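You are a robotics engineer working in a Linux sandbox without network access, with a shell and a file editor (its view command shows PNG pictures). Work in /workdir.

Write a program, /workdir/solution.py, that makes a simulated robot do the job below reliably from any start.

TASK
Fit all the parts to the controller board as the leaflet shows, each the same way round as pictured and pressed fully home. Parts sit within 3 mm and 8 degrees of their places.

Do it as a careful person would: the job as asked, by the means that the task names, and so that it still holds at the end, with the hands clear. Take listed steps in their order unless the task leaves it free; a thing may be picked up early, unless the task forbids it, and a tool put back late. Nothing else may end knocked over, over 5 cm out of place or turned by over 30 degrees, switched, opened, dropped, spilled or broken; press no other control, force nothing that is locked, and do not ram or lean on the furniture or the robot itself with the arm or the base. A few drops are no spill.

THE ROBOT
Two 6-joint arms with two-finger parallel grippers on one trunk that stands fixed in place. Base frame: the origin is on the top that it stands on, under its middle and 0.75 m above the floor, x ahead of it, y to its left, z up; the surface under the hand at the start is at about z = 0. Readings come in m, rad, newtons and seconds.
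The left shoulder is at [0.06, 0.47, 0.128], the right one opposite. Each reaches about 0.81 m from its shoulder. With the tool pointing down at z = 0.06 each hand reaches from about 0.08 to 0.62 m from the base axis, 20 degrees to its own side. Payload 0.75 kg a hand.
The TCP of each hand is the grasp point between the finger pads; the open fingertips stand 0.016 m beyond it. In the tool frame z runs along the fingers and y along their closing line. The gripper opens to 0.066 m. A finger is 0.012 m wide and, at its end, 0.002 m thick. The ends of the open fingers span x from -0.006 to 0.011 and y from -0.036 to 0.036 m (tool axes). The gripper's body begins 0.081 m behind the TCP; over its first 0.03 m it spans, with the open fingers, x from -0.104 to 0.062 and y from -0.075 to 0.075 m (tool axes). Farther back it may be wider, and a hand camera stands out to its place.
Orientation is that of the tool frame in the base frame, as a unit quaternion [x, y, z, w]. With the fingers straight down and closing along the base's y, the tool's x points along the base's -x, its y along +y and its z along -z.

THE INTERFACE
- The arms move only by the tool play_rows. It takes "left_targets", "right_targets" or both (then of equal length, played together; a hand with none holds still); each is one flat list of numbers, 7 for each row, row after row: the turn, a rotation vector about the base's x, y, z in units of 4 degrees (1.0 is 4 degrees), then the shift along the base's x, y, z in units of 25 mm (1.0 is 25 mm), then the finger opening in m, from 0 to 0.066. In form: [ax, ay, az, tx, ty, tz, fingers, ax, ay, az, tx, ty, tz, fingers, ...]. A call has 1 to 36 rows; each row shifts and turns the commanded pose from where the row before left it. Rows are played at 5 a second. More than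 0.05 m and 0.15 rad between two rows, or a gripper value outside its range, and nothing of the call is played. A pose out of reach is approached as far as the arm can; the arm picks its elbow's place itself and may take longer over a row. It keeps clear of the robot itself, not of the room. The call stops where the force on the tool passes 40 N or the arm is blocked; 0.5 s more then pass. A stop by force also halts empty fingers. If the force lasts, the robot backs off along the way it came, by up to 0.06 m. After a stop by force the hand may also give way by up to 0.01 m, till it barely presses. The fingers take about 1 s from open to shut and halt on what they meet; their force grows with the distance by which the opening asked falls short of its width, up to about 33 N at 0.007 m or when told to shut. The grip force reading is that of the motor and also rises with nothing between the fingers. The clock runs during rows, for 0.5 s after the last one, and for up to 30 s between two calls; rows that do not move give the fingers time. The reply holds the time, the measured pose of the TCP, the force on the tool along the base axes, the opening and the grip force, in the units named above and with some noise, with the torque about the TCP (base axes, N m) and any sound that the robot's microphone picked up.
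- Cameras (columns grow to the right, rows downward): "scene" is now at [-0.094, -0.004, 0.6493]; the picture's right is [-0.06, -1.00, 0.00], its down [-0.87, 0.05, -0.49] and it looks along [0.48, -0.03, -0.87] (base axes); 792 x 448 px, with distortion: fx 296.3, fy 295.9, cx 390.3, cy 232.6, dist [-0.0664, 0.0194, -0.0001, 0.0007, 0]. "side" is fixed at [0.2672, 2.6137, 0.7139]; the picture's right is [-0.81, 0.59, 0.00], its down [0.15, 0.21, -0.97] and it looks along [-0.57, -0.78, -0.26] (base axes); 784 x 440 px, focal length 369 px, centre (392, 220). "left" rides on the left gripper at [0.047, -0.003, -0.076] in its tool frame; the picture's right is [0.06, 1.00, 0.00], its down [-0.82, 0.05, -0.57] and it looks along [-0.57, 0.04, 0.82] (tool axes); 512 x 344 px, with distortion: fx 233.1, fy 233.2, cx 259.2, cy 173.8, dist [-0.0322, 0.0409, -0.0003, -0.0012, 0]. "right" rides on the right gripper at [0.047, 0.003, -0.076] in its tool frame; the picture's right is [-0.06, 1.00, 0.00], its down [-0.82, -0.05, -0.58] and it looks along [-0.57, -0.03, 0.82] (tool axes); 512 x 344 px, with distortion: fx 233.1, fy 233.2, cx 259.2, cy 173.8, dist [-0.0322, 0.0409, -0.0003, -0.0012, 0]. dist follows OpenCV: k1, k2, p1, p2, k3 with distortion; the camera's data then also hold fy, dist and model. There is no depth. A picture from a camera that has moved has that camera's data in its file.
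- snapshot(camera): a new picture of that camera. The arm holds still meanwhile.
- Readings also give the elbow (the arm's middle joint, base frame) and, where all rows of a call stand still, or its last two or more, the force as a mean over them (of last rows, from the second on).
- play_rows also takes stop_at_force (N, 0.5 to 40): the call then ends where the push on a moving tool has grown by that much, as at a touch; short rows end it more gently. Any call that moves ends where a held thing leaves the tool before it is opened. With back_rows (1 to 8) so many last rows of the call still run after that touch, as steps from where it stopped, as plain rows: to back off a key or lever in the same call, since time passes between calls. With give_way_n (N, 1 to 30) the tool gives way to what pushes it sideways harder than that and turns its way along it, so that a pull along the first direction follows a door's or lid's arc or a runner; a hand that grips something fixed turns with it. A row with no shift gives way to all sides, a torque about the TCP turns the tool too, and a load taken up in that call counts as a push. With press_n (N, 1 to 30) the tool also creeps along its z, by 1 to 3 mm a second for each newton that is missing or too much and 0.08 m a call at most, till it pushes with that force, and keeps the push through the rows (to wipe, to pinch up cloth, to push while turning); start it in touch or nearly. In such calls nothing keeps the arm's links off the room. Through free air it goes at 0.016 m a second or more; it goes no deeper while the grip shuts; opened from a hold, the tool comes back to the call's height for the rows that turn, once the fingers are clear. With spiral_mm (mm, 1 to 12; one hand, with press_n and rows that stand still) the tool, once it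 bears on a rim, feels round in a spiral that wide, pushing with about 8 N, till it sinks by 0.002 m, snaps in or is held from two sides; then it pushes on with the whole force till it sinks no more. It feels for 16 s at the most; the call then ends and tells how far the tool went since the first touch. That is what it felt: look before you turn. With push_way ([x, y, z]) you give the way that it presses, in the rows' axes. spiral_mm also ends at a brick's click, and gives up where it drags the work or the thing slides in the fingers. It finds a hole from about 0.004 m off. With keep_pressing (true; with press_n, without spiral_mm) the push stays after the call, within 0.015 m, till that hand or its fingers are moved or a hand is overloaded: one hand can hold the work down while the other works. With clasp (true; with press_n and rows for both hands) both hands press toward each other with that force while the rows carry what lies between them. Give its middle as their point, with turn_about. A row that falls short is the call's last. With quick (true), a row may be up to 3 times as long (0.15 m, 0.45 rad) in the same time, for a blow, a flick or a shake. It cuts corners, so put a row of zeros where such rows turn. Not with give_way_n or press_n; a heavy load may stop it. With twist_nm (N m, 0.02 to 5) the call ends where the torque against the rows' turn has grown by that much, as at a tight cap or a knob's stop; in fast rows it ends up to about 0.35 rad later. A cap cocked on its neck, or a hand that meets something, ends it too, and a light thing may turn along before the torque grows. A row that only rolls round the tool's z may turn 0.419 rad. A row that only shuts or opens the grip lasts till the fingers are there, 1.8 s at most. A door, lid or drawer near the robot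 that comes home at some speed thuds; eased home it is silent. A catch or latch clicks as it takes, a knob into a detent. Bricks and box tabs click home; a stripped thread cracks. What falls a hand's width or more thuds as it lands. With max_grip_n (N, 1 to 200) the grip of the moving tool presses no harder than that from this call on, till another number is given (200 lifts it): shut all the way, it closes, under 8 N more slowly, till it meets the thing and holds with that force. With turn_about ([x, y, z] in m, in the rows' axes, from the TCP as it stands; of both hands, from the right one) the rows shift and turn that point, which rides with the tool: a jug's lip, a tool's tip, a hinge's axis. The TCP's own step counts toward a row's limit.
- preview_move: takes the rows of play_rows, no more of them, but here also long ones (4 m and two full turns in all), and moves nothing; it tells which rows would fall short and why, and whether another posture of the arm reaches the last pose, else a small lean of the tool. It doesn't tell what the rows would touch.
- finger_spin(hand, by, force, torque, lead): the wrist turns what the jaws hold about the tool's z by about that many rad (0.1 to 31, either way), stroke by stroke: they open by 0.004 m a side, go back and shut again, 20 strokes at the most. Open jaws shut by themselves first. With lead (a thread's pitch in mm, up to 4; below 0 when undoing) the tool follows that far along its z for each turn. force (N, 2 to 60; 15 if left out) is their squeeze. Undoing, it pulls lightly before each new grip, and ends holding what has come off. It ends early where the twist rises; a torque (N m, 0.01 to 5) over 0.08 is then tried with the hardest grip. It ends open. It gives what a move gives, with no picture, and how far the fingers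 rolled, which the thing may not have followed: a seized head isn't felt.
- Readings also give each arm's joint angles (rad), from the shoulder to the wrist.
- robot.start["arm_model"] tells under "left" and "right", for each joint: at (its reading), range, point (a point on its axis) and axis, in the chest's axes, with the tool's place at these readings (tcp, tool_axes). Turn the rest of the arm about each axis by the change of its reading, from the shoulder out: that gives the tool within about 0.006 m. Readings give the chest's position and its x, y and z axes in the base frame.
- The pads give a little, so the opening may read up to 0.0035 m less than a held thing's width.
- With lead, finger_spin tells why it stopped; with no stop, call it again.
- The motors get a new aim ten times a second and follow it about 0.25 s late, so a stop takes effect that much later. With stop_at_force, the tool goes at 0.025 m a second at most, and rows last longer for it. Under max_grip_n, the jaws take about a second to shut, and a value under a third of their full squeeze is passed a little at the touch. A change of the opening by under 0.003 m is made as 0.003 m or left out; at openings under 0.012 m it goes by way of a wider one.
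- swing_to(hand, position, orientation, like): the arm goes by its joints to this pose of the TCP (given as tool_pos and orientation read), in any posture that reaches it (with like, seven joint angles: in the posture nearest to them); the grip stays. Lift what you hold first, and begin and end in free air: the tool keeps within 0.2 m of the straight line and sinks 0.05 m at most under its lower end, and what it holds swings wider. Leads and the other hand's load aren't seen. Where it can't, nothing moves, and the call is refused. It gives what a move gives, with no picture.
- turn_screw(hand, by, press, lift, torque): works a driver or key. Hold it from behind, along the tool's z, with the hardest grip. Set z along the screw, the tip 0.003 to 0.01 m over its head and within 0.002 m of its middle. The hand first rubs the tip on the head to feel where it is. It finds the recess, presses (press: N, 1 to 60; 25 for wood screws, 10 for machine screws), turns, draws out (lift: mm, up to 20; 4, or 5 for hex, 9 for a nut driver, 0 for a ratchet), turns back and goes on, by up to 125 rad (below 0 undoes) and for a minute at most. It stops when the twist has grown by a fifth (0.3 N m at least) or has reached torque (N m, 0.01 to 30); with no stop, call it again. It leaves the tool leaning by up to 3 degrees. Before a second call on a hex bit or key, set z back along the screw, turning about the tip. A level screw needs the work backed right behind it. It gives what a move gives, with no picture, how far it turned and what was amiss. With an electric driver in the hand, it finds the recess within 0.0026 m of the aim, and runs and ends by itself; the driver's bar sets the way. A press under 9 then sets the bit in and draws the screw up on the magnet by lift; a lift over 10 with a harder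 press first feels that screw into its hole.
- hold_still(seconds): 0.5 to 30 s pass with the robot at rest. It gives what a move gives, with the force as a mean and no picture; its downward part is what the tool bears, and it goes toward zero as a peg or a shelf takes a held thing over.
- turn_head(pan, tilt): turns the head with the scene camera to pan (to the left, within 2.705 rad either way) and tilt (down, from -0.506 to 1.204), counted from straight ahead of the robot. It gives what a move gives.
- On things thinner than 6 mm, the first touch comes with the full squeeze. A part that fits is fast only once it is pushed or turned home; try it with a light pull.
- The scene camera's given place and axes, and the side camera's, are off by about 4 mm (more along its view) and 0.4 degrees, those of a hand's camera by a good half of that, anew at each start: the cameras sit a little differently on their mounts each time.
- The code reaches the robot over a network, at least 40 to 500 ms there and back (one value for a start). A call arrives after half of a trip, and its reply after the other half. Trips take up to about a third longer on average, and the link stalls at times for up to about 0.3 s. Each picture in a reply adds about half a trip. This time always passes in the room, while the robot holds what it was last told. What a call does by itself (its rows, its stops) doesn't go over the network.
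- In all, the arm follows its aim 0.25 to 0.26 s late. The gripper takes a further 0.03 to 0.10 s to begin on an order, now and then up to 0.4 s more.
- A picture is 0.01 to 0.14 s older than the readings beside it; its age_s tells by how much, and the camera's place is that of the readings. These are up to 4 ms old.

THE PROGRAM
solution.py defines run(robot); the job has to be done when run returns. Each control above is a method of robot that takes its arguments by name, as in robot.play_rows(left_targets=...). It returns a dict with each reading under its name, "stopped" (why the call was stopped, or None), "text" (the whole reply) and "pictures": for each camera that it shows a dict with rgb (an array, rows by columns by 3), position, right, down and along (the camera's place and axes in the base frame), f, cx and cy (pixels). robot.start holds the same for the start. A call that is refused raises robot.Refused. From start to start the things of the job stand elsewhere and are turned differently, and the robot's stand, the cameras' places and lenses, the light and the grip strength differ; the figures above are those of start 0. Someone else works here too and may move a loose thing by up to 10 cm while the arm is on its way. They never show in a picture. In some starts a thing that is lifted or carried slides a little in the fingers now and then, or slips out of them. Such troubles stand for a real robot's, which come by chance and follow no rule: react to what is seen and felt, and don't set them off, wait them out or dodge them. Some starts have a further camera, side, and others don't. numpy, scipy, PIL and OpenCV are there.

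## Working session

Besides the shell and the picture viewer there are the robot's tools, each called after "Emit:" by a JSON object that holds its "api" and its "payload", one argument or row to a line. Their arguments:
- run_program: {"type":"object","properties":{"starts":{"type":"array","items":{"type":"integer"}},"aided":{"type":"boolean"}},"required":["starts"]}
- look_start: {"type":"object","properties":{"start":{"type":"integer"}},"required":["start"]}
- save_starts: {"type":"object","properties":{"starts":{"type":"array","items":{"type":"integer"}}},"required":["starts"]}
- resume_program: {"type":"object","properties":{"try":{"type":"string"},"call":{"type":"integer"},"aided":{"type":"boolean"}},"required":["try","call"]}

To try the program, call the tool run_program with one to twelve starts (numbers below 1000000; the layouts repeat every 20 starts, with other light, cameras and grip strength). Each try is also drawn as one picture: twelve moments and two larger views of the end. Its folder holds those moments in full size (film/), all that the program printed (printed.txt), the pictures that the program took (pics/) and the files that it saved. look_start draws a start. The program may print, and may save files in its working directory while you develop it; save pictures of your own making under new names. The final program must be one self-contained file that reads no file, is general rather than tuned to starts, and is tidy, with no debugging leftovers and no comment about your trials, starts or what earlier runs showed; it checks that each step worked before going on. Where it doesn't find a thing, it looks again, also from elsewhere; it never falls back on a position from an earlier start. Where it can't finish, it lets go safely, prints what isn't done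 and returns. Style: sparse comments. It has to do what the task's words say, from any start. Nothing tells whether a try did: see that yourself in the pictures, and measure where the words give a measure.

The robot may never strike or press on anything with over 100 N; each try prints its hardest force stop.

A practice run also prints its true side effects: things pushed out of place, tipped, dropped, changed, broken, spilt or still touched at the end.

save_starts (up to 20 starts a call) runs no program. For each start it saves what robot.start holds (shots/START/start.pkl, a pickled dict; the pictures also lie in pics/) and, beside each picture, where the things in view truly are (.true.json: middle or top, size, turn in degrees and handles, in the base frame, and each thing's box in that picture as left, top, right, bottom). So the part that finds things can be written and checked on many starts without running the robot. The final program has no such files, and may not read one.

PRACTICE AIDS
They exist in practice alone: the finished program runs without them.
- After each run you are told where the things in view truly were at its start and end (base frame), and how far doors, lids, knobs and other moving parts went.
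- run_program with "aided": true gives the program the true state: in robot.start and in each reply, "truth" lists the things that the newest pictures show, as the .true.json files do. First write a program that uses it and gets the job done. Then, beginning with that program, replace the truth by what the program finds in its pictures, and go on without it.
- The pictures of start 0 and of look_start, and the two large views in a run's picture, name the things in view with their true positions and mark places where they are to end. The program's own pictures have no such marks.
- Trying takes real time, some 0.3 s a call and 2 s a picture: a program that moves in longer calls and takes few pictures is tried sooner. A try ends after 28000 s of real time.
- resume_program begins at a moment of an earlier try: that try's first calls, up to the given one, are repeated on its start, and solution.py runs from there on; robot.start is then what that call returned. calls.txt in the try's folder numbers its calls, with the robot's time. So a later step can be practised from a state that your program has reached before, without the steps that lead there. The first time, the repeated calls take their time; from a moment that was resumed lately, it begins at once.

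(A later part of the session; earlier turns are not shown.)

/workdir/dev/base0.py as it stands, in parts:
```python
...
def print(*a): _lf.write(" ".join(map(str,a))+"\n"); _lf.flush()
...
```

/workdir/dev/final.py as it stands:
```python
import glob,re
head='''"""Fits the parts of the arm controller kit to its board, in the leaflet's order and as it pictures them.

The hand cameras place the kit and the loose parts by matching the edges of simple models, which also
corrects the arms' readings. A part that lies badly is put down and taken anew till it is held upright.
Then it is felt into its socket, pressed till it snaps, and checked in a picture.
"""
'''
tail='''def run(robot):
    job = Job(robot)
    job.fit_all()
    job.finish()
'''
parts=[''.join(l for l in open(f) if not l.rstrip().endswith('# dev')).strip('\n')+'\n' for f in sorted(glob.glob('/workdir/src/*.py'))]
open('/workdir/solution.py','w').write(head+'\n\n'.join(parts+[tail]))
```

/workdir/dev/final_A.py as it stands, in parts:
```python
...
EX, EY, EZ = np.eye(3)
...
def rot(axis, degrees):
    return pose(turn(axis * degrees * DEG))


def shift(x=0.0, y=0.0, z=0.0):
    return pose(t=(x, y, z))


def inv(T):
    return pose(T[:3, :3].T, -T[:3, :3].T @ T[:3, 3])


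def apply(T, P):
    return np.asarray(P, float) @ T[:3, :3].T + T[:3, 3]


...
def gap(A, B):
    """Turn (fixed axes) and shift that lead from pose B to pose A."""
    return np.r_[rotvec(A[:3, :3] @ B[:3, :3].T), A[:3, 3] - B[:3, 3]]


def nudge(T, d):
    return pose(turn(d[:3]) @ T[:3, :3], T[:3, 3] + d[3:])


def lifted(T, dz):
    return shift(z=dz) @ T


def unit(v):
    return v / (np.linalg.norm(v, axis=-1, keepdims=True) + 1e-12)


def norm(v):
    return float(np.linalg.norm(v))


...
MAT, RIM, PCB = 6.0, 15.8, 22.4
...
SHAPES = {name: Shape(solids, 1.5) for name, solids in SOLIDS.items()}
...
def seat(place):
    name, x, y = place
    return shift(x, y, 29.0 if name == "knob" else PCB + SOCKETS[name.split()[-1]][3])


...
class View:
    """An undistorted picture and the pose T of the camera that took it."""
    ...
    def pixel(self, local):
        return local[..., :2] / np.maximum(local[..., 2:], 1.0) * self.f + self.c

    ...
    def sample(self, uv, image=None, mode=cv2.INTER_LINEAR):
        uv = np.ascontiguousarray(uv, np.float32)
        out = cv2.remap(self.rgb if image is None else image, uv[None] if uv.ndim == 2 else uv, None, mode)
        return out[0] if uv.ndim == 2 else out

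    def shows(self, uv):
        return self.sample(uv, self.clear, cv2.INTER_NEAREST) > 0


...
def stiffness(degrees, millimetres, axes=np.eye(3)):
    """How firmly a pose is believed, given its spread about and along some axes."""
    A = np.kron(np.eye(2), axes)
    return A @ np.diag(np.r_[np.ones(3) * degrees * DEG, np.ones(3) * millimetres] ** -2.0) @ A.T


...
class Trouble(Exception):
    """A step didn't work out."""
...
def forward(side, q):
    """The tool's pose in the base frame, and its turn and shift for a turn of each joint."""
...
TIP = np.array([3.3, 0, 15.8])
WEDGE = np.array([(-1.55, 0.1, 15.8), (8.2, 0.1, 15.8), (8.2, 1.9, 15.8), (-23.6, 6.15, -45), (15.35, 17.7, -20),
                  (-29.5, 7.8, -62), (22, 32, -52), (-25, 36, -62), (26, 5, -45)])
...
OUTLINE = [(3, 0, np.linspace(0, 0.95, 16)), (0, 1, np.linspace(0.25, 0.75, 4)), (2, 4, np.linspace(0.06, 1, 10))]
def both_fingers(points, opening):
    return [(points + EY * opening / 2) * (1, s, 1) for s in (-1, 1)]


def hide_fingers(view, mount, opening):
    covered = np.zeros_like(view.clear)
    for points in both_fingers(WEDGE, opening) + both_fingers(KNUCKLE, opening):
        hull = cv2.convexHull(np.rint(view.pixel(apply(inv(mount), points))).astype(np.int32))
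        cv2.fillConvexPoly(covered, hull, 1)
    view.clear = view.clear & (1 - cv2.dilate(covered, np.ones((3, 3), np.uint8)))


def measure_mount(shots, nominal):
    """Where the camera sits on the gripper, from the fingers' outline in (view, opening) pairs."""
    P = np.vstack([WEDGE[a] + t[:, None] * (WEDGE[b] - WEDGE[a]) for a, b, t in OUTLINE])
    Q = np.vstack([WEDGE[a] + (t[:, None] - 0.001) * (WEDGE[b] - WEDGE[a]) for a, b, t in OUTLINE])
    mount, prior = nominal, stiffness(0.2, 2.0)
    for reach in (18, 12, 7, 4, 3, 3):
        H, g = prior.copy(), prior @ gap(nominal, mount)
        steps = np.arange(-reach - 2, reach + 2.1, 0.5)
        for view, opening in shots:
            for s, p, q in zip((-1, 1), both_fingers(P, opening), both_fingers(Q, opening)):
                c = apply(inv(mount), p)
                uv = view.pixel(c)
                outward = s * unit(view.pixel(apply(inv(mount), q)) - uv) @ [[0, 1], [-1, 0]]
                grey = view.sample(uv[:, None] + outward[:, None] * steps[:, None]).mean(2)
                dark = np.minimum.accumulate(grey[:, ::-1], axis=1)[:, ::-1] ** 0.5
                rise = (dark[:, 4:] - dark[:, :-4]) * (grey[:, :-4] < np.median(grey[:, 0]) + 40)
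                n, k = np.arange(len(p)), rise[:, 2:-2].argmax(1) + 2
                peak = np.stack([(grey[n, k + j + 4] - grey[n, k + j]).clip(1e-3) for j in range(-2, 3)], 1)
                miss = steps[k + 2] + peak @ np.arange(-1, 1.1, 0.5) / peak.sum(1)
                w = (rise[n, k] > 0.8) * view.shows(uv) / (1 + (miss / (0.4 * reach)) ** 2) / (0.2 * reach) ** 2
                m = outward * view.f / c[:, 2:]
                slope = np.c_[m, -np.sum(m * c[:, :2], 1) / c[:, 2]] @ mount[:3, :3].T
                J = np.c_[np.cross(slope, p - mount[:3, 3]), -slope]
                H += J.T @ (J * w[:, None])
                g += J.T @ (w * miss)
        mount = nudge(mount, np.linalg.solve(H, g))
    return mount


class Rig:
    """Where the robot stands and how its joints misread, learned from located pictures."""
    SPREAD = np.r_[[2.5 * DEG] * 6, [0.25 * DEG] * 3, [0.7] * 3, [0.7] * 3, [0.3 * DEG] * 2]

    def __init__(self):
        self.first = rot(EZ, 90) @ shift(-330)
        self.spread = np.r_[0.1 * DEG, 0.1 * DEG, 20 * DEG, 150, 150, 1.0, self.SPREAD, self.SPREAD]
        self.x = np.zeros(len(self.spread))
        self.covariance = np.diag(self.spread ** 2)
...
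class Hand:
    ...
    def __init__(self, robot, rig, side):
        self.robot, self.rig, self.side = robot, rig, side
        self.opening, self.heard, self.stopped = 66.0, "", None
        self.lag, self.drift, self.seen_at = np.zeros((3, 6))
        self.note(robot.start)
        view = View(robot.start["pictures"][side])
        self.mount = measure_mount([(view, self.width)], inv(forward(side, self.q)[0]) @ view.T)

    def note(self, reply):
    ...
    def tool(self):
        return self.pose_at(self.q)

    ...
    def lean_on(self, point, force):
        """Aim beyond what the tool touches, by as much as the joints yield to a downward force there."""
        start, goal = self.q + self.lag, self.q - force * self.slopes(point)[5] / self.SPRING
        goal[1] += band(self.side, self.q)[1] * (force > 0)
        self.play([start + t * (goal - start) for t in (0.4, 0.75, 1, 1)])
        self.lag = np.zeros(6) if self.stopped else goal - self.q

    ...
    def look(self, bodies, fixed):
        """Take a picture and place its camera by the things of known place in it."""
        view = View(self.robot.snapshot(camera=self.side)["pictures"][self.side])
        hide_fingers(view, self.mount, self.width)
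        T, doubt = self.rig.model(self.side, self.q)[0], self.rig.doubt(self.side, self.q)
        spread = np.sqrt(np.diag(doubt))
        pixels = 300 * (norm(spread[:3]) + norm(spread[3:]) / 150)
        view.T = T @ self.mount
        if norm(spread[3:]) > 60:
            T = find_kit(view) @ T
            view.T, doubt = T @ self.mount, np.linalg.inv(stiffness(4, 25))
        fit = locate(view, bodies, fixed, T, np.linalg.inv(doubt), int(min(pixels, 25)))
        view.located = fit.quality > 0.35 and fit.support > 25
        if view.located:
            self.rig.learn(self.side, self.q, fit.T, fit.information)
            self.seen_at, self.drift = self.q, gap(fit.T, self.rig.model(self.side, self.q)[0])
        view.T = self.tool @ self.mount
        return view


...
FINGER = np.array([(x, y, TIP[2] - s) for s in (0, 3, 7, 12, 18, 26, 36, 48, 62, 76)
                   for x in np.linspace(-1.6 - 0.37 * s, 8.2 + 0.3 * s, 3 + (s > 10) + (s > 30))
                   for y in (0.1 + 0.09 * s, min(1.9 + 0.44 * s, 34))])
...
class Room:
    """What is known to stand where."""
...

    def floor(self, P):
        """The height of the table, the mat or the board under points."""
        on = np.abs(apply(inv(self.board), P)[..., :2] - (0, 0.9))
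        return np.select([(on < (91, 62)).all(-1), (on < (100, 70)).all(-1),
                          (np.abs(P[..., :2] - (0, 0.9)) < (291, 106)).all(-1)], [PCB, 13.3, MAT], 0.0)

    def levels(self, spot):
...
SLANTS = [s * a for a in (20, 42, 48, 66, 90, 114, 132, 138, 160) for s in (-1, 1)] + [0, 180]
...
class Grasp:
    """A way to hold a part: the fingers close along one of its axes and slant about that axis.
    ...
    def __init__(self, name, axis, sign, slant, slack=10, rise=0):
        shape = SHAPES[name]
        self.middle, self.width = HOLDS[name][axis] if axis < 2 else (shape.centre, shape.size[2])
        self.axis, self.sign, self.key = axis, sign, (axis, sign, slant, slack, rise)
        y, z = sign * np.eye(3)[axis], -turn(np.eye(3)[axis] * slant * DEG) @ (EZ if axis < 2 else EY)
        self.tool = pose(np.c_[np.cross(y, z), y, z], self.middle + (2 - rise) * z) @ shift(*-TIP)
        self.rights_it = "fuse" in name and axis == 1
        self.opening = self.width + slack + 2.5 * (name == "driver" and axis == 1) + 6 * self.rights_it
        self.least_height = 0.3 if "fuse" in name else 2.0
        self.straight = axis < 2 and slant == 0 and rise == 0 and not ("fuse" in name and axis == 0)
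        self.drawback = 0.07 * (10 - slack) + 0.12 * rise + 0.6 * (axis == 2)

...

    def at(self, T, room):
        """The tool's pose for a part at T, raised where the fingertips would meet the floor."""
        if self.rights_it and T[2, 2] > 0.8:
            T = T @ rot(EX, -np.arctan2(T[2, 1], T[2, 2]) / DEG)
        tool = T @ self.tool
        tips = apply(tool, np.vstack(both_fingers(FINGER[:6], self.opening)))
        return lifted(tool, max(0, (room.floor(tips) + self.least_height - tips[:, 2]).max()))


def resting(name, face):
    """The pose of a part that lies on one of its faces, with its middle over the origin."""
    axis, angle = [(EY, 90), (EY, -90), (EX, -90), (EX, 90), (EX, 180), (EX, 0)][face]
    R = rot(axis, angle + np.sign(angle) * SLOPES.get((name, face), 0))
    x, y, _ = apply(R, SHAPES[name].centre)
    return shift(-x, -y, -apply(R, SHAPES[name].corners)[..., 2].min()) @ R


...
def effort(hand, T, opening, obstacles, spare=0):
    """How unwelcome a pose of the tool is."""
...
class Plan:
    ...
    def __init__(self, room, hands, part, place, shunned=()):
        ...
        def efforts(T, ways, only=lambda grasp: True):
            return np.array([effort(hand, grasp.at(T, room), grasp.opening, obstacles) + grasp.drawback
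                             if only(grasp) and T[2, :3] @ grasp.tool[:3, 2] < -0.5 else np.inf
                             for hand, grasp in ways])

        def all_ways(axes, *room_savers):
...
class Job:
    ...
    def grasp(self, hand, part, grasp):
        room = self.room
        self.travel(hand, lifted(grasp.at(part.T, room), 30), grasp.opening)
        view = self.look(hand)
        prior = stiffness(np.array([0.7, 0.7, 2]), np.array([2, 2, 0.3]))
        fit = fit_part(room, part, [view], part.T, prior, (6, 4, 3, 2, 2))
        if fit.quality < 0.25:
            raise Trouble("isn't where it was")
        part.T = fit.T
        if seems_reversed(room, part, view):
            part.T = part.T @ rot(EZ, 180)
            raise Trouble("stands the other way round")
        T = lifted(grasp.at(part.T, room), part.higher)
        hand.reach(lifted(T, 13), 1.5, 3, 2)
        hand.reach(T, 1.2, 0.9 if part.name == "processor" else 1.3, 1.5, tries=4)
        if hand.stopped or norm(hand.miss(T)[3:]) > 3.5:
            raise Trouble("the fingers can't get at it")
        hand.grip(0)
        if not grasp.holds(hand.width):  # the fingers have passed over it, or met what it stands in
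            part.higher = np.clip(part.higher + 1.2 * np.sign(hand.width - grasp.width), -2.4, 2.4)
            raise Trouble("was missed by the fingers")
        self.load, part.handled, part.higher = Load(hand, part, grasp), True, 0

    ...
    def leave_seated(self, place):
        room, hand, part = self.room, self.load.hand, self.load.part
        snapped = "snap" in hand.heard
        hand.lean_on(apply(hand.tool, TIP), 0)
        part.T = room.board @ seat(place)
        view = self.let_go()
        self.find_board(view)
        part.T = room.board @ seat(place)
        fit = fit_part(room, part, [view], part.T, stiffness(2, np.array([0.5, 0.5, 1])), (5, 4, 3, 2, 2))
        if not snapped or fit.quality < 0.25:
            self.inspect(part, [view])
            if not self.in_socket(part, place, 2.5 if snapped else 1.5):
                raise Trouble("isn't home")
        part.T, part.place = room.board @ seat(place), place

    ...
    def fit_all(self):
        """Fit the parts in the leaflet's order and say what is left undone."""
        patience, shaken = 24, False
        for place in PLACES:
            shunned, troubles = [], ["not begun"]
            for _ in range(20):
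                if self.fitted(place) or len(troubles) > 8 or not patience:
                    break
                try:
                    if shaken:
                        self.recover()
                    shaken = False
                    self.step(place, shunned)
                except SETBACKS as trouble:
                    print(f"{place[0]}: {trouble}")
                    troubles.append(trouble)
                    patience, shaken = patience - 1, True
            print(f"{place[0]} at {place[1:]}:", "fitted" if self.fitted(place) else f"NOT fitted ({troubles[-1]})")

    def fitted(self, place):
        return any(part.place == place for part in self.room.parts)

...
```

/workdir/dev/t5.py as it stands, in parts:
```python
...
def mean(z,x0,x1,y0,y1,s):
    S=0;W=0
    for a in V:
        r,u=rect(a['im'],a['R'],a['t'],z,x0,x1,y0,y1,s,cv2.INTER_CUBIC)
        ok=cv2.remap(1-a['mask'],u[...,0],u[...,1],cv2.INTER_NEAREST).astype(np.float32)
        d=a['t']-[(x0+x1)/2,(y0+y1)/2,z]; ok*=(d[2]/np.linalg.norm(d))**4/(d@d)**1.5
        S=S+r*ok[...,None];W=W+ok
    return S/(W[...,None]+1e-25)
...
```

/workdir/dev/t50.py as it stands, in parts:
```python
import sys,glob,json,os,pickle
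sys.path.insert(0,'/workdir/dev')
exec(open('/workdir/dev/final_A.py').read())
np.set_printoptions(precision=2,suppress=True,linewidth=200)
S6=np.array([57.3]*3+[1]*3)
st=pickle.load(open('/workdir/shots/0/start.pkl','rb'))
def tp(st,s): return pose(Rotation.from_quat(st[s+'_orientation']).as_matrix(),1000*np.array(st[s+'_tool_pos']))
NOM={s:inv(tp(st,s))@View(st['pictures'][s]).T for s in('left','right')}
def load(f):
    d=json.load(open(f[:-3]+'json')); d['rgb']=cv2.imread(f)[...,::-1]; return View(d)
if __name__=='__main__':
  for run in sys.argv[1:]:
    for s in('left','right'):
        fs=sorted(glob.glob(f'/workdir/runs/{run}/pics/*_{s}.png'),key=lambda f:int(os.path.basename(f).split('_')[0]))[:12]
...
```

View /workdir/v/a.png

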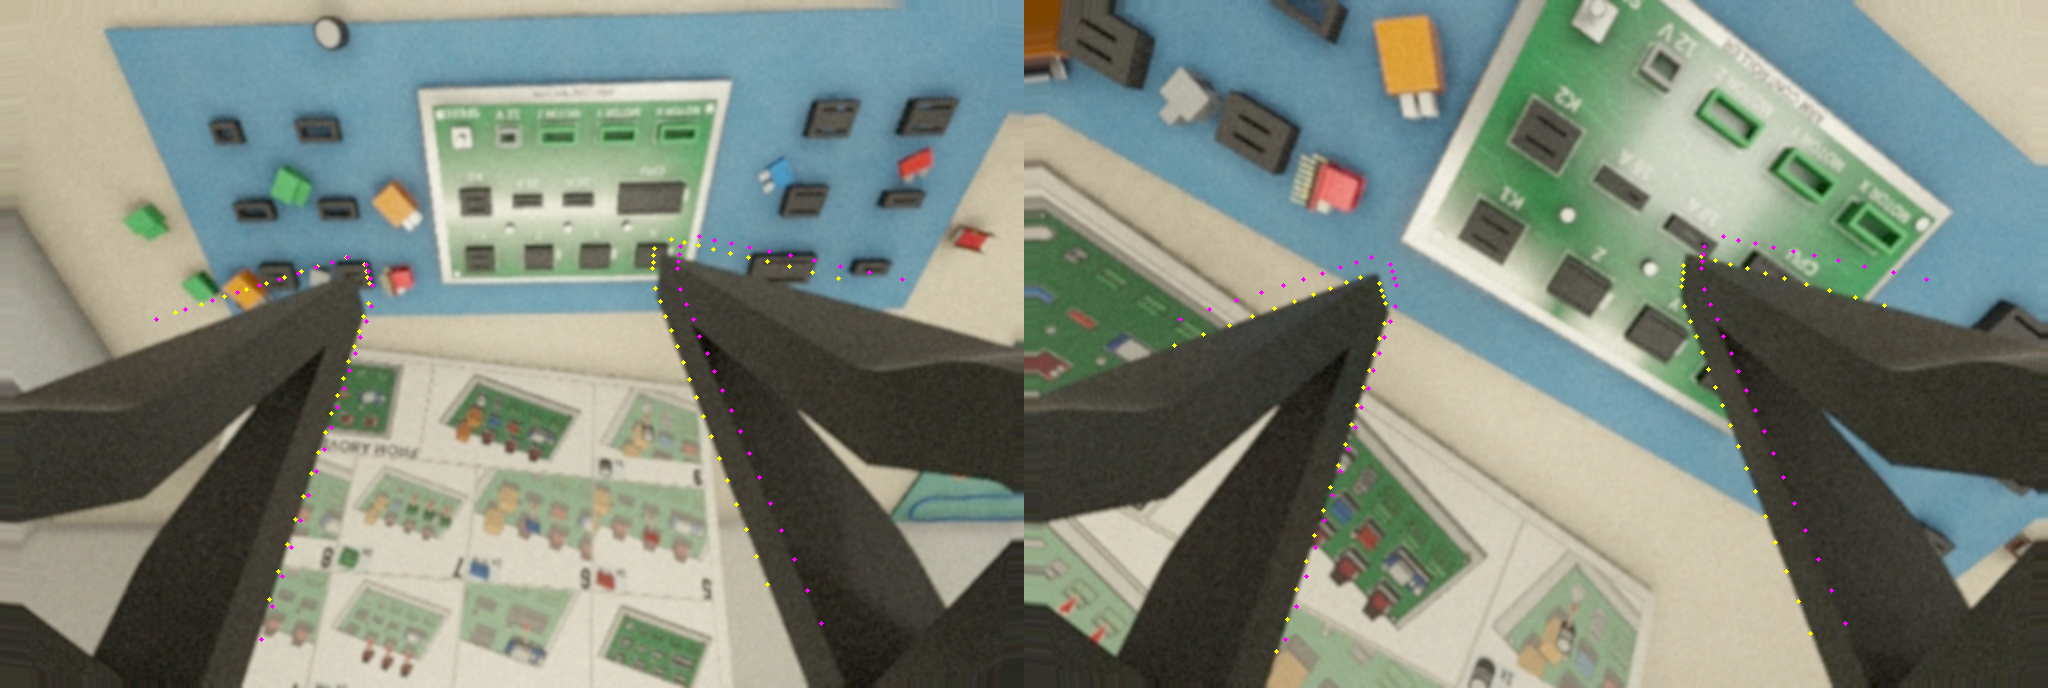

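```bash
cd /workdir; python3 - <<'E'
import glob,os,json
run='041_start302'
calls=[l.split() for l in open(f'runs/{run}/calls.txt')]; sn=[(int(c[0]),c[1]) for c in calls if c[-1]=='snapshot']
fs=sorted([f for f in glob.glob(f'runs/{run}/pics/*.png') if not os.path.basename(f).startswith('000')],key=lambda f:int(os.path.basename(f).split('_')[0]))
for (n,t),f in zip(sn,fs):
    d=json.load(open(f[:-3]+'json')); p=d['position']; a=d['along']; k=-p[2]/a[2]; h=[p[0]+k*a[0],p[1]+k*a[1]]
    if n>150 and abs(h[0]-.31)<.06 and abs(h[1]-.238)<.06: print(n,t,os.path.basename(f),p,[round(x,3) for x in h])
E
```

```text
182 452.9 217_left.png [0.2513, 0.2813, 0.1388] [0.308, 0.234]
377 884.8 423_left.png [0.341, 0.2683, 0.125] [0.274, 0.212]
390 914.2 437_left.png [0.2806, 0.2075, 0.1274] [0.339, 0.272]
404 944.7 451_left.png [0.3075, 0.2319, 0.1352] [0.318, 0.258]
433 1009.4 482_left.png [0.3097, 0.2443, 0.133] [0.294, 0.228]
476 1111.5 526_left.png [0.3375, 0.2704, 0.1216] [0.275, 0.215]
```

```bash
cd /workdir; ls runs/041_start302/pics/*.png | xargs -n1 basename | awk -F_ '$1>=415 && $1<=500' | tr '\n' ' '; sed -n 372,440p runs/041_start302/calls.txt | awk '{printf "%s:%s:%s ", $1,$2,substr($4,1,1)}'; python3 - <<'E'
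import cv2,glob,os,numpy as np
fs=[f for f in sorted(glob.glob('runs/041_start302/pics/*_left.png')) if 420<=int(os.path.basename(f).split('_')[0])<=470][:12]
ims=[]
for f in fs:
    im=cv2.imread(f)[::-1,::-1].copy(); cv2.putText(im,os.path.basename(f),(5,20),0,.6,(0,0,255),2); ims.append(im)
while len(ims)%4: ims.append(ims[0]*0)
cv2.imwrite('v/a.png',np.vstack([np.hstack(ims[i:i+4]) for i in range(0,len(ims),4)]))
E
```

```text
420_right.png 423_left.png 431_left.png 435_left.png 437_left.png 447_left.png 449_left.png 451_left.png 462_left.png 464_left.png 466_left.png 475_left.png 478_left.png 482_left.png 491_left.png 494_left.png 496_left.png 372:872.2:p 373:873.5:p 374:873.6:s 375:879.4:p 376:884.8:p 377:884.8:s 378:887.0:p 379:888.4:p 380:890.1:p 381:891.3:p 382:892.2:p 383:893.6:p 384:895.8:p 385:895.9:s 386:904.1:p 387:905.9:p 388:906.0:s 389:914.2:p 390:914.2:s 391:916.5:p 392:918.2:p 393:919.6:p 394:920.7:p 395:922.1:p 396:923.2:p 397:924.2:p 398:925.6:p 399:927.8:p 400:927.8:s 401:933.7:p 402:933.8:s 403:944.6:p 404:944.7:s 405:946.8:p 406:948.2:p 407:950.0:p 408:951.5:p 409:952.9:p 410:954.1:p 411:955.1:p 412:956.5:p 413:959.5:p 414:959.5:s 415:965.6:p 416:965.7:s 417:973.8:p 418:973.8:s 419:976.0:p 420:977.8:p 421:979.3:p 422:980.7:p 423:981.5:p 424:982.3:p 425:983.7:p 426:985.3:p 427:985.3:s 428:993.6:p 429:995.4:p 430:995.4:s 431:1008.4:p 432:1009.4:p 433:1009.4:s 434:1011.6:p 435:1013.2:p 436:1015.0:p 437:1016.5:p 438:1017.4:p 439:1018.2:p 440:1019.6:p 
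```

View /workdir/v/a.png

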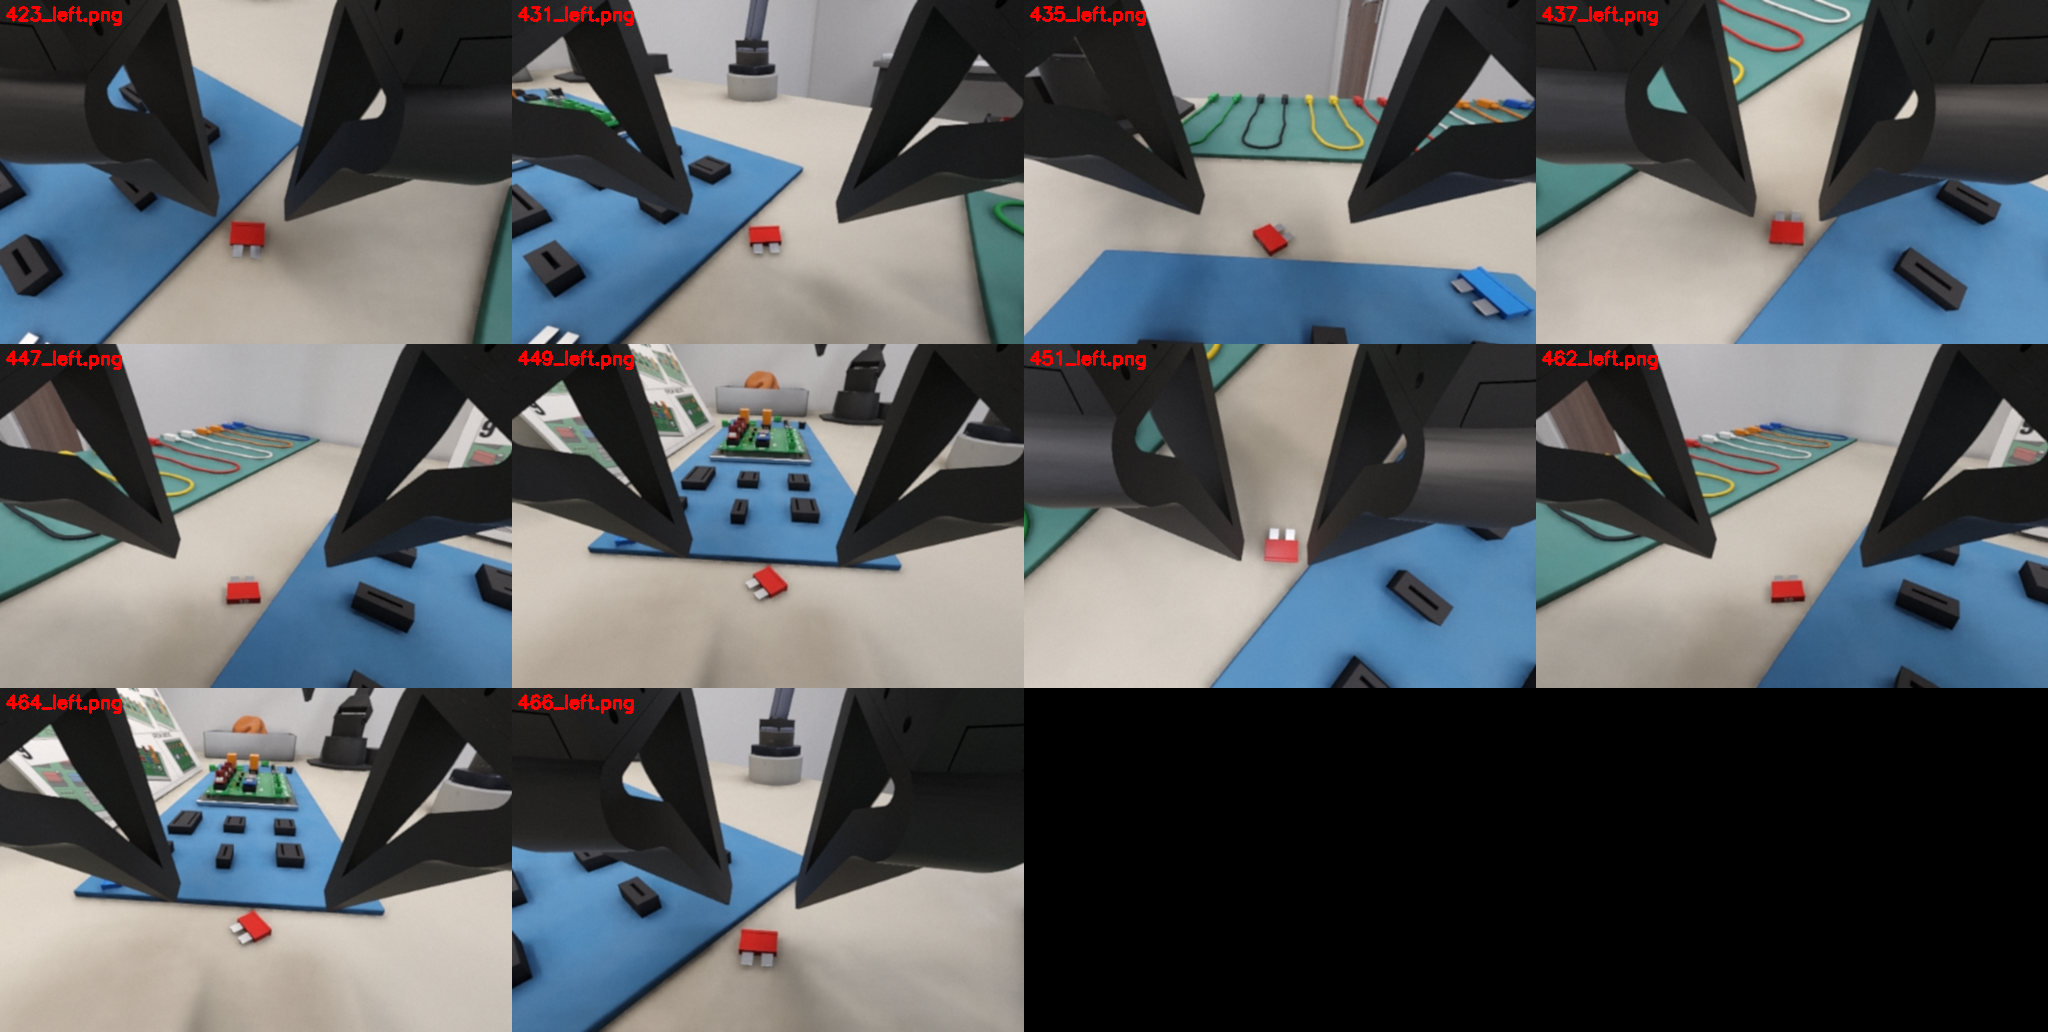

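```bash
cd /workdir/dev; cat > t52.py <<'E'
from t50 import *
room=Room(Rig())
for yaw in (38,):
    rest=resting('red fuse',3); T=shift(-308.2,-13.8,0)@rot(EZ,yaw)@rest
    for axis in (0,2):
      for slack in (10,5):
        for slant in SLANTS:
            g=Grasp('red fuse',axis,1,slant,slack)
            if T[2,:3]@g.tool[:3,2]<-.5: print(axis,slack,slant,'tip z',apply(g.at(T,room),np.vstack(both_fingers(FINGER[:6],g.opening)))[:,2].min().round(1))
E
python3 t52.py; cd ..; grep -h -B3 "DONE processor" runs/039_*/log.txt | cut -c1-150
```

```text
0 10 -42 tip z 0.3
0 10 -48 tip z 0.3
0 10 -66 tip z 6.3
0 10 -90 tip z 6.3
0 10 -114 tip z 2.3
0 10 -132 tip z 0.3
0 10 -138 tip z 0.3
0 5 -42 tip z 0.3
0 5 -48 tip z 0.3
0 5 -66 tip z 0.3
0 5 -90 tip z 0.4
0 5 -114 tip z 0.3
0 5 -132 tip z 0.3
0 5 -138 tip z 0.3
2 10 -20 tip z 0.3
2 10 20 tip z 0.3
2 10 -42 tip z 0.3
2 10 42 tip z 0.3
2 10 -48 tip z 0.3
2 10 48 tip z 0.3
2 10 0 tip z 0.4
2 5 -20 tip z 0.3
2 5 20 tip z 0.3
2 5 -42 tip z 0.3
2 5 42 tip z 0.3
2 5 -48 tip z 0.3
2 5 48 tip z 0.3
2 5 0 tip z 0.4
 603       press 10 [-0.3 -0.5 -1.6] [ 5.  3. 15.]
 606       call 121 play_rows  heard: snap
 606       press 14 [-0.5 -0.3 -5.8] [12.  6. 17.]
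 613   DONE processor True 0.60 [ 0.5 -2.2  0.6 -0.2  0.3  2. ] | err [-0.   0.2 -0.5] yaw -0/0 tilt 0/2
--
 581       press 10 [-0.5 -0.1 -3. ] [ 3. -1. 12.]
 584       call 122 play_rows  heard: snap
 584       press 14 [-0.4 -0.  -5.7] [-8.  5. 19.]
 591   DONE processor True 0.59 [ 1.  -0.2 -0.  -0.3  0.5  1.8] | err [-0.   0.2 -0.5] yaw -0/0 tilt 0/1
--
 682       press 10 [-0.6  0.4 -2.2] [14.  6. 17.]
 686       call 142 play_rows  heard: snap
 686       press 14 [-0.6  0.2 -6. ] [13.  6. 17.]
 694   DONE processor True 0.57 [-0.9 -1.6 -0.6 -0.4  0.   1.1] | err [ 0.   0.1 -0.5] yaw 0/0 tilt 0/1
--
 829       press 14 [-0.9  0.1 -3.7] [ 5.  5. 17.]
 833       call 184 play_rows  heard: snap
 833       press 18 [-0.8 -0.1 -5.2] [ 8.  6. 23.]
 841   DONE processor True 0.55 [-0.8 -3.4  1.2 -0.4  0.6  1.9] | err [-0.   0.2 -0.5] yaw -0/0 tilt 0/1
--
 622       press 10 [-0.9 -0.2 -2.4] [-1. -1. 11.]
 625       call 120 play_rows  heard: snap
 625       press 14 [-1.  -0.2 -5.6] [ 5.  4. 15.]
 633   DONE processor True 0.56 [-0.3 -3.1 -1.  -0.5 -0.1  0.5] | err [-0.   0.1  0.5] yaw -0/0 tilt 0/0
--
 613       press 10 [-0.5 -0.3 -2.6] [-0.  1. 12.]
 616       call 117 play_rows  heard: snap
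 616       press 14 [-0.8 -0.1 -5.8] [ 3.  3. 18.]
 624   DONE processor True 0.58 [-0.6 -3.4  1.5 -0.4  0.1  0.9] | err [-0.1  0.2 -0.5] yaw -0/1 tilt 0/0
--
 766       press 10 [-0.6 -0.  -2.8] [ 2. -0. 14.]
 769       call 179 play_rows  heard: snap
 769       press 14 [-0.4  0.1 -5.4] [ 8. -3. 16.]
 778   DONE processor True 0.60 [ 0.3 -0.9  0.1 -0.2  0.6  1.5] | err [-0.   0.2 -0.5] yaw -0/-1 tilt 0/1
--
 616       press 14 [-0.8  0.  -2.1] [-6. -4. 17.]
 619       call 127 play_rows  heard: snap
 619       press 18 [-0.5  0.1 -6.1] [-4. -2. 17.]
 626   DONE processor True 0.53 [-1.2 -2.9  0.9 -0.2  0.5  1.7] | err [-0.   0.2 -0.5] yaw -0/0 tilt 0/1
--
 643       press 10 [-0.4 -0.2 -3.6] [-9. -4. 11.]
 646       call 135 play_rows  heard: snap
 646       press 14 [-0.6 -0.4 -6. ] [ 9.  5. 19.]
 656   DONE processor True 0.59 [-0.3 -2.1  1.6 -0.2  0.6  2.3] | err [-0.   0.2 -0.5] yaw -0/0 tilt 0/2
--
 583       press 14 [-0.3  0.1 -3.1] [-0. -2. 13.]
 585       call 119 play_rows  heard: snap
 585       press 18 [-0.7  0.1 -6. ] [ 7.  3. 18.]
 592   DONE processor True 0.54 [ 0.2 -2.3  0.2 -0.4  0.1  0.5] | err [-0.1  0.3 -0.5] yaw -0/0 tilt 0/1
--
 622       press 10 [-0.2 -0.3 -1.3] [ 3.  2. 17.]
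 624       call 122 play_rows  heard: snap
 624       press 14 [-0.8 -0.3 -5.8] [-5. -4. 12.]
 633   DONE processor True 0.54 [-0.1 -2.9  0.6 -0.5  0.5  1.3] | err [-0.1  0.2 -0.5] yaw -0/0 tilt 0/1
--
 607       press 10 [-0.3 -0.3 -2.7] [ 7.  5. 15.]
 610       call 124 play_rows  heard: snap
 610       press 14 [-1.  -0.4 -5.6] [12.  8. 21.]
 618   DONE processor True 0.53 [-0.5 -2.   0.7 -0.5  0.2  1.1] | err [-0.   0.2 -0.5] yaw -0/0 tilt 0/0
```

```bash
cd /workdir; python3 - <<'E'
import glob,os,json,cv2,numpy as np
out=[]
for run,P in(('041_start100',(.324,-.015,.033)),('041_start201',(.324,-.015,.033))):
    fs=sorted([f for f in glob.glob(f'runs/{run}/pics/*.png') if not os.path.basename(f).startswith('000')],key=lambda f:int(os.path.basename(f).split('_')[0]))
    c=[]
    for f in fs:
        d=json.load(open(f[:-3]+'json')); r=np.array(P)-d['position']; z=r@d['along']
        u=d['cx']+d['f']*(r@d['right'])/z; v=d['cy']+d['f']*(r@d['down'])/z
        if z>0 and 60<u<450 and 20<v<130 and int(os.path.basename(f).split('_')[0])>300: c.append((np.linalg.norm(r)+0.15*abs(r[2])/np.linalg.norm(r),f,u,v))
    row=[]
    for _,f,u,v in sorted(c)[:5]:
        im=cv2.getRectSubPix(cv2.imread(f),(150,150),(u,v))[::-1,::-1]; im=cv2.resize(im,(400,400),interpolation=cv2.INTER_CUBIC); cv2.putText(im,run[9:]+' '+os.path.basename(f),(5,20),0,.6,(0,0,255),2); row.append(im)
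    while len(row)<5: row.append(np.zeros((400,400,3),np.uint8))
    out.append(np.hstack(row))
cv2.imwrite('v/a.png',np.vstack(out))
E
```

```text
(no output)
```

View /workdir/v/a.png

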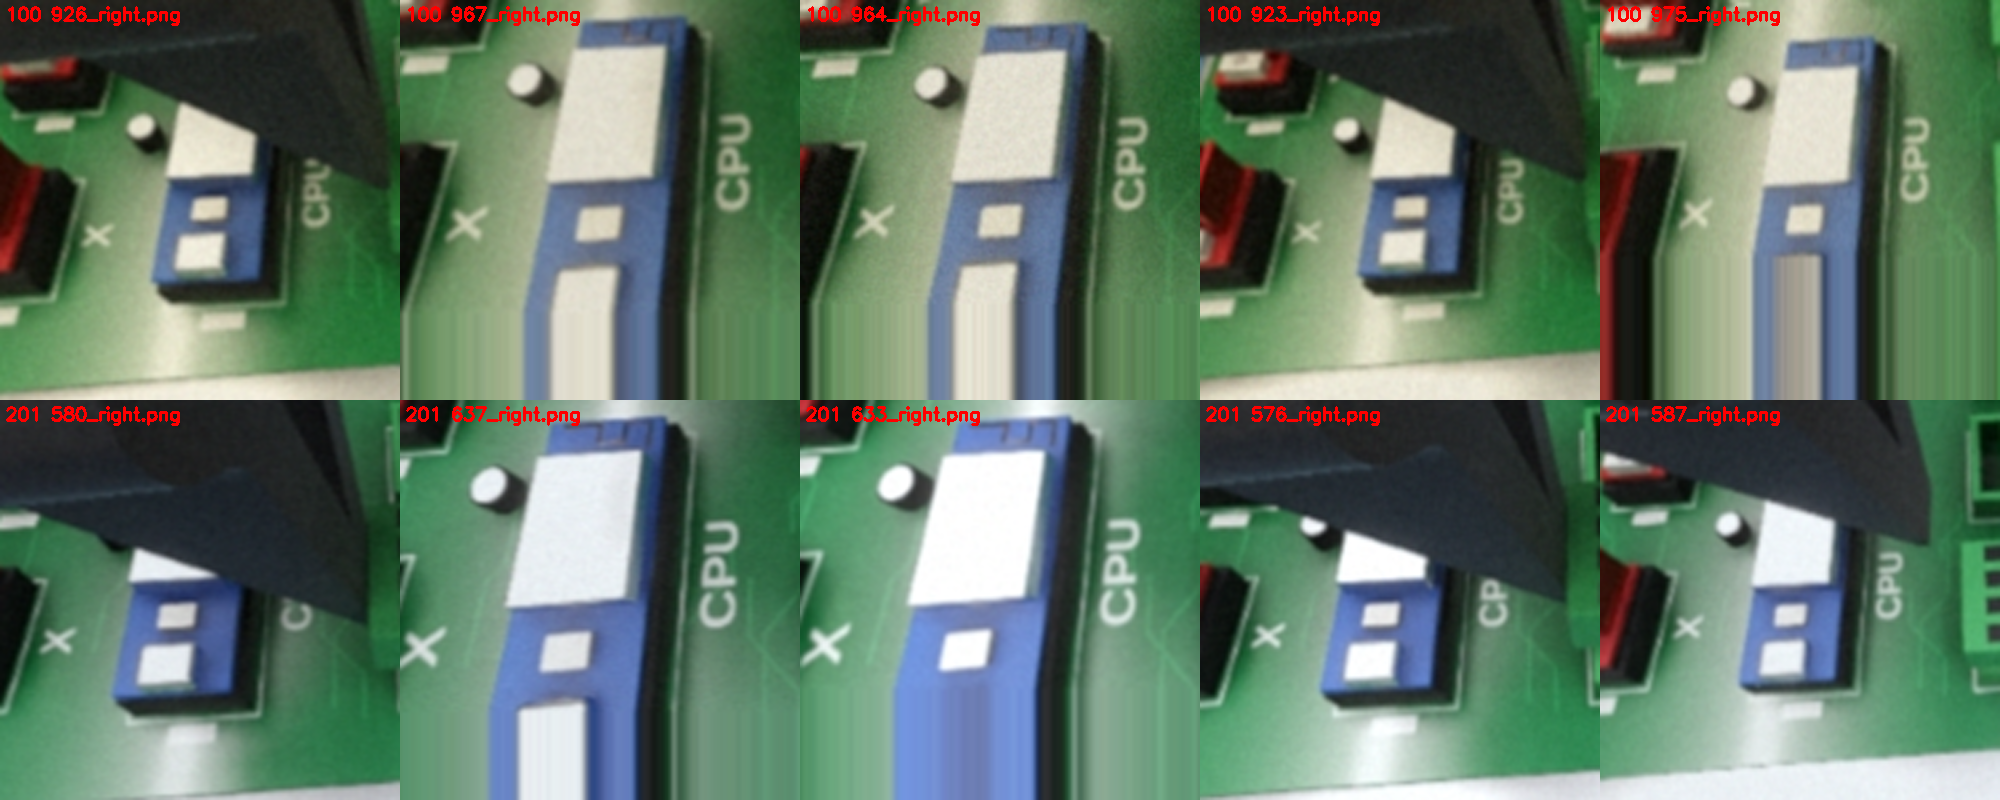

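```bash
cd /workdir; cp -r src dev/src_041; cat > dev/edit.py <<'E'
import glob
files={f:open(f).read() for f in sorted(glob.glob('/workdir/src/*.py'))}
def rep(old,new):
    hit=[f for f,s in files.items() if old in s]
    assert len(hit)==1 and files[hit[0]].count(old)==1,(old,hit)
    files[hit[0]]=files[hit[0]].replace(old,new)
def save():
    for f,s in files.items(): open(f,'w').write(s)
E
cd dev; python3 - <<'E'
from edit import *
s=files['/workdir/src/f_arm.py']
a=s.index('def measure_mount'); b=s.index('class Rig:')
rep(s[a:b],'''def measure_mount(views, opening, nominal):
    """Where the camera sits on the gripper, from the fingers' outline.

    Dark things behind the fingers mislead, so the views are blended, with a leaning to the brighter.
    """
    view, blend = views[0], np.quantile([v.rgb.mean(2) for v in views], 0.7, axis=0).astype(np.float32)
    P = np.vstack([WEDGE[a] + t[:, None] * (WEDGE[b] - WEDGE[a]) for a, b, t in OUTLINE])
    Q = np.vstack([WEDGE[a] + (t[:, None] - 0.001) * (WEDGE[b] - WEDGE[a]) for a, b, t in OUTLINE])
    mount, prior = nominal, stiffness(0.2, 2.0)
    for reach in (24, 18, 12, 7, 4, 3, 3):
        H, g = prior.copy(), prior @ gap(nominal, mount)
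        steps = np.arange(-reach - 2, reach + 2.1, 0.5)
        for s, p, q in zip((-1, 1), both_fingers(P, opening), both_fingers(Q, opening)):
            c = apply(inv(mount), p)
            uv = view.pixel(c)
            outward = s * unit(view.pixel(apply(inv(mount), q)) - uv) @ [[0, 1], [-1, 0]]
            grey = view.sample(uv[:, None] + outward[:, None] * steps[:, None], blend)
            dark = np.minimum.accumulate(grey[:, ::-1], axis=1)[:, ::-1] ** 0.5
            rise = (dark[:, 4:] - dark[:, :-4]) * (grey[:, :-4] < np.median(grey[:, 0]) + 40)
            n, k = np.arange(len(p)), rise[:, 2:-2].argmax(1) + 2
            peak = np.stack([(grey[n, k + j + 4] - grey[n, k + j]).clip(1e-3) for j in range(-2, 3)], 1)
            miss = steps[k + 2] + peak @ np.arange(-1, 1.1, 0.5) / peak.sum(1)
            w = (rise[n, k] > 0.8) * view.shows(uv) / (1 + (miss / (0.4 * reach)) ** 2) / (0.2 * reach) ** 2
            m = outward * view.f / c[:, 2:]
            slope = np.c_[m, -np.sum(m * c[:, :2], 1) / c[:, 2]] @ mount[:3, :3].T
            J = np.c_[np.cross(slope, p - mount[:3, 3]), -slope]
            H += J.T @ (J * w[:, None])
            g += J.T @ (w * miss)
        mount = nudge(mount, np.linalg.solve(H, g))
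    return mount


''')
rep('''        view = View(robot.start["pictures"][side])
        self.mount = measure_mount([(view, self.width)], inv(forward(side, self.q)[0]) @ view.T)
''','''        self.first_views = [View(robot.start["pictures"][side])]
        self.mount = self.nominal_mount = inv(forward(side, self.q)[0]) @ self.first_views[0].T
''')
rep('''        hide_fingers(view, self.mount, self.width)
''','''        if len(self.first_views) < 8 and self.width > 65:
            self.first_views.append(view)
            self.mount = measure_mount(self.first_views, self.width, self.nominal_mount)
            log('  mount', self.side, gap(self.mount, self.nominal_mount) * S6)  # dev
        hide_fingers(view, self.mount, self.width)
''')
# grasps beside a step
rep('''    def floor(self, P):
        """The height of the table, the mat or the board under points."""
        on = np.abs(apply(inv(self.board), P)[..., :2] - (0, 0.9))
        return np.select([(on < (91, 62)).all(-1), (on < (100, 70)).all(-1),
                          (np.abs(P[..., :2] - (0, 0.9)) < (291, 106)).all(-1)], [PCB, 13.3, MAT], 0.0)
''','''    def floor(self, P, margin=0):
        """The height of the table, the mat or the board under points, or within a margin of them."""
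        on = np.abs(apply(inv(self.board), P)[..., :2] - (0, 0.9)) - margin
        return np.select([(on < (91, 62)).all(-1), (on < (100, 70)).all(-1),
                          (np.abs(P[..., :2] - (0, 0.9)) - margin < (291, 106)).all(-1)], [PCB, 13.3, MAT], 0.0)
''')
rep('''        shape = SHAPES[name]
        self.middle, self.width''','''        self.shape = shape = SHAPES[name]
        self.middle, self.width''')
rep('self.axis, self.sign, self.key = axis, sign, (axis, sign, slant, slack, rise)','self.axis, self.sign, self.rise, self.key = axis, sign, rise, (axis, sign, slant, slack, rise)')
rep('''        self.least_height = 0.3''','''        self.tips = np.vstack(both_fingers(FINGER[:6], self.opening))
        self.least_height = 0.3''')
rep('''    def at(self, T, room):''','''    def at(self, T, room, margin=0):''')
rep('''        tips = apply(tool, np.vstack(both_fingers(FINGER[:6], self.opening)))
        return lifted(tool, max(0, (room.floor(tips) + self.least_height - tips[:, 2]).max()))
''','''        tips = apply(tool, self.tips)
        return lifted(tool, max(0, (room.floor(tips, margin) + self.least_height - tips[:, 2]).max()))

    def cost(self, hand, T, obstacles):
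        """How unwelcome this grasp of a part at T is. An edge beside the part may keep the fingers too high."""
        if T[2, :3] @ self.tool[:3, 2] > -0.5:
            return np.inf
        tool = self.at(T, obstacles.room, 0.8)
        lowest = apply(tool, self.tips)[:, 2].min()
        if lowest > apply(T, self.shape.corners)[..., 2].max() - 1.5:
            return np.inf
        shallow = max(0, lowest + 1 - apply(T, self.middle)[2] - self.rise)
        return effort(hand, tool, self.opening, obstacles) + self.drawback + 0.5 * shallow
''')
rep('''            return np.array([effort(hand, grasp.at(T, room), grasp.opening, obstacles) + grasp.drawback
                             if only(grasp) and T[2, :3] @ grasp.tool[:3, 2] < -0.5 else np.inf
                             for hand, grasp in ways])
''','''            return np.array([grasp.cost(hand, T, obstacles) if only(grasp) else np.inf for hand, grasp in ways])
''')
rep('''            raise Trouble("the fingers can't get at it")
''','''            part.higher = max(part.higher, 0)
            raise Trouble("the fingers can't get at it")
''')
rep('''        hand.lean_on(apply(hand.tool, TIP), 0)
''','''        for force in (16, 0) if snapped else (0,):  # it latches a little before it is all the way down
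            hand.lean_on(apply(hand.tool, TIP), force)
            log('      after', force, gap(hand.tool @ self.load.G, room.board @ seat(place))[3:], hand.force.round(0))  # dev
''')
rep('patience, shaken = 24, False','patience, shaken = 45, False')
rep('''            for _ in range(20):
                if self.fitted(place) or len(troubles) > 8 or not patience:''','''            for _ in range(30):
                if self.fitted(place) or len(troubles) > 14 or not patience:''')
save()
E
cd ..; sed -i 's#/workdir/dev/final_A.py#/workdir/solution.py#' dev/t50.py; python3 dev/final.py; cat > dev/t53.py <<'E'
from t50 import *
old={}; exec(open('/workdir/dev/final_A.py').read(),old)
rng=np.random.default_rng(0)
runs=[r for r in sorted(os.listdir('/workdir/runs')) if r[:3] in('041','039','032')]
E=[];bad=0
for run in runs:
    for s in('left','right'):
        fs=sorted(glob.glob(f'/workdir/runs/{run}/pics/*_{s}.png'),key=lambda f:int(os.path.basename(f).split('_')[0]))[:8]
        vs=[load(f) for f in fs]
        ref=np.median([gap(old['measure_mount']([(v,65.9)],NOM[s]),NOM[s])*S6 for v in vs],0)
        e=np.array([gap(measure_mount(vs[:n],65.9,NOM[s]),NOM[s])*S6-ref for n in(2,3,8)]); E.append(e)
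        # a larger offset of the mount
        far=[]
        for _ in range(3):
            d=unit(rng.normal(size=3))*9; start=nudge(NOM[s],np.r_[0,0,0,ref[3:]+d]); far.append(norm(gap(measure_mount(vs,65.9,start),NOM[s])[3:]-ref[3:]))
        if np.abs(e[:,3:]).max()>.4 or max(far)>1: print(run,s,ref,e[:,3:].ravel(),np.array(far))
E=np.array(E); print(E.mean(0),E.std(0),sep='\n')
E
cd dev; OMP_NUM_THREADS=1 python3 t53.py
```

```text
039_start45 left [-0.27  0.   -0.02  0.15  0.43  0.44] [ 0.02  0.05 -0.04  0.02  0.05 -0.03  0.01 -0.    0.07] [0.09 0.15 7.69]
[[-0.   -0.01  0.    0.01  0.01  0.01]
 [-0.   -0.   -0.    0.   -0.    0.  ]
 [-0.01 -0.01 -0.    0.01 -0.01  0.03]]
[[0.02 0.03 0.02 0.03 0.06 0.05]
 [0.02 0.02 0.02 0.03 0.05 0.05]
 [0.02 0.02 0.02 0.02 0.05 0.04]]
```

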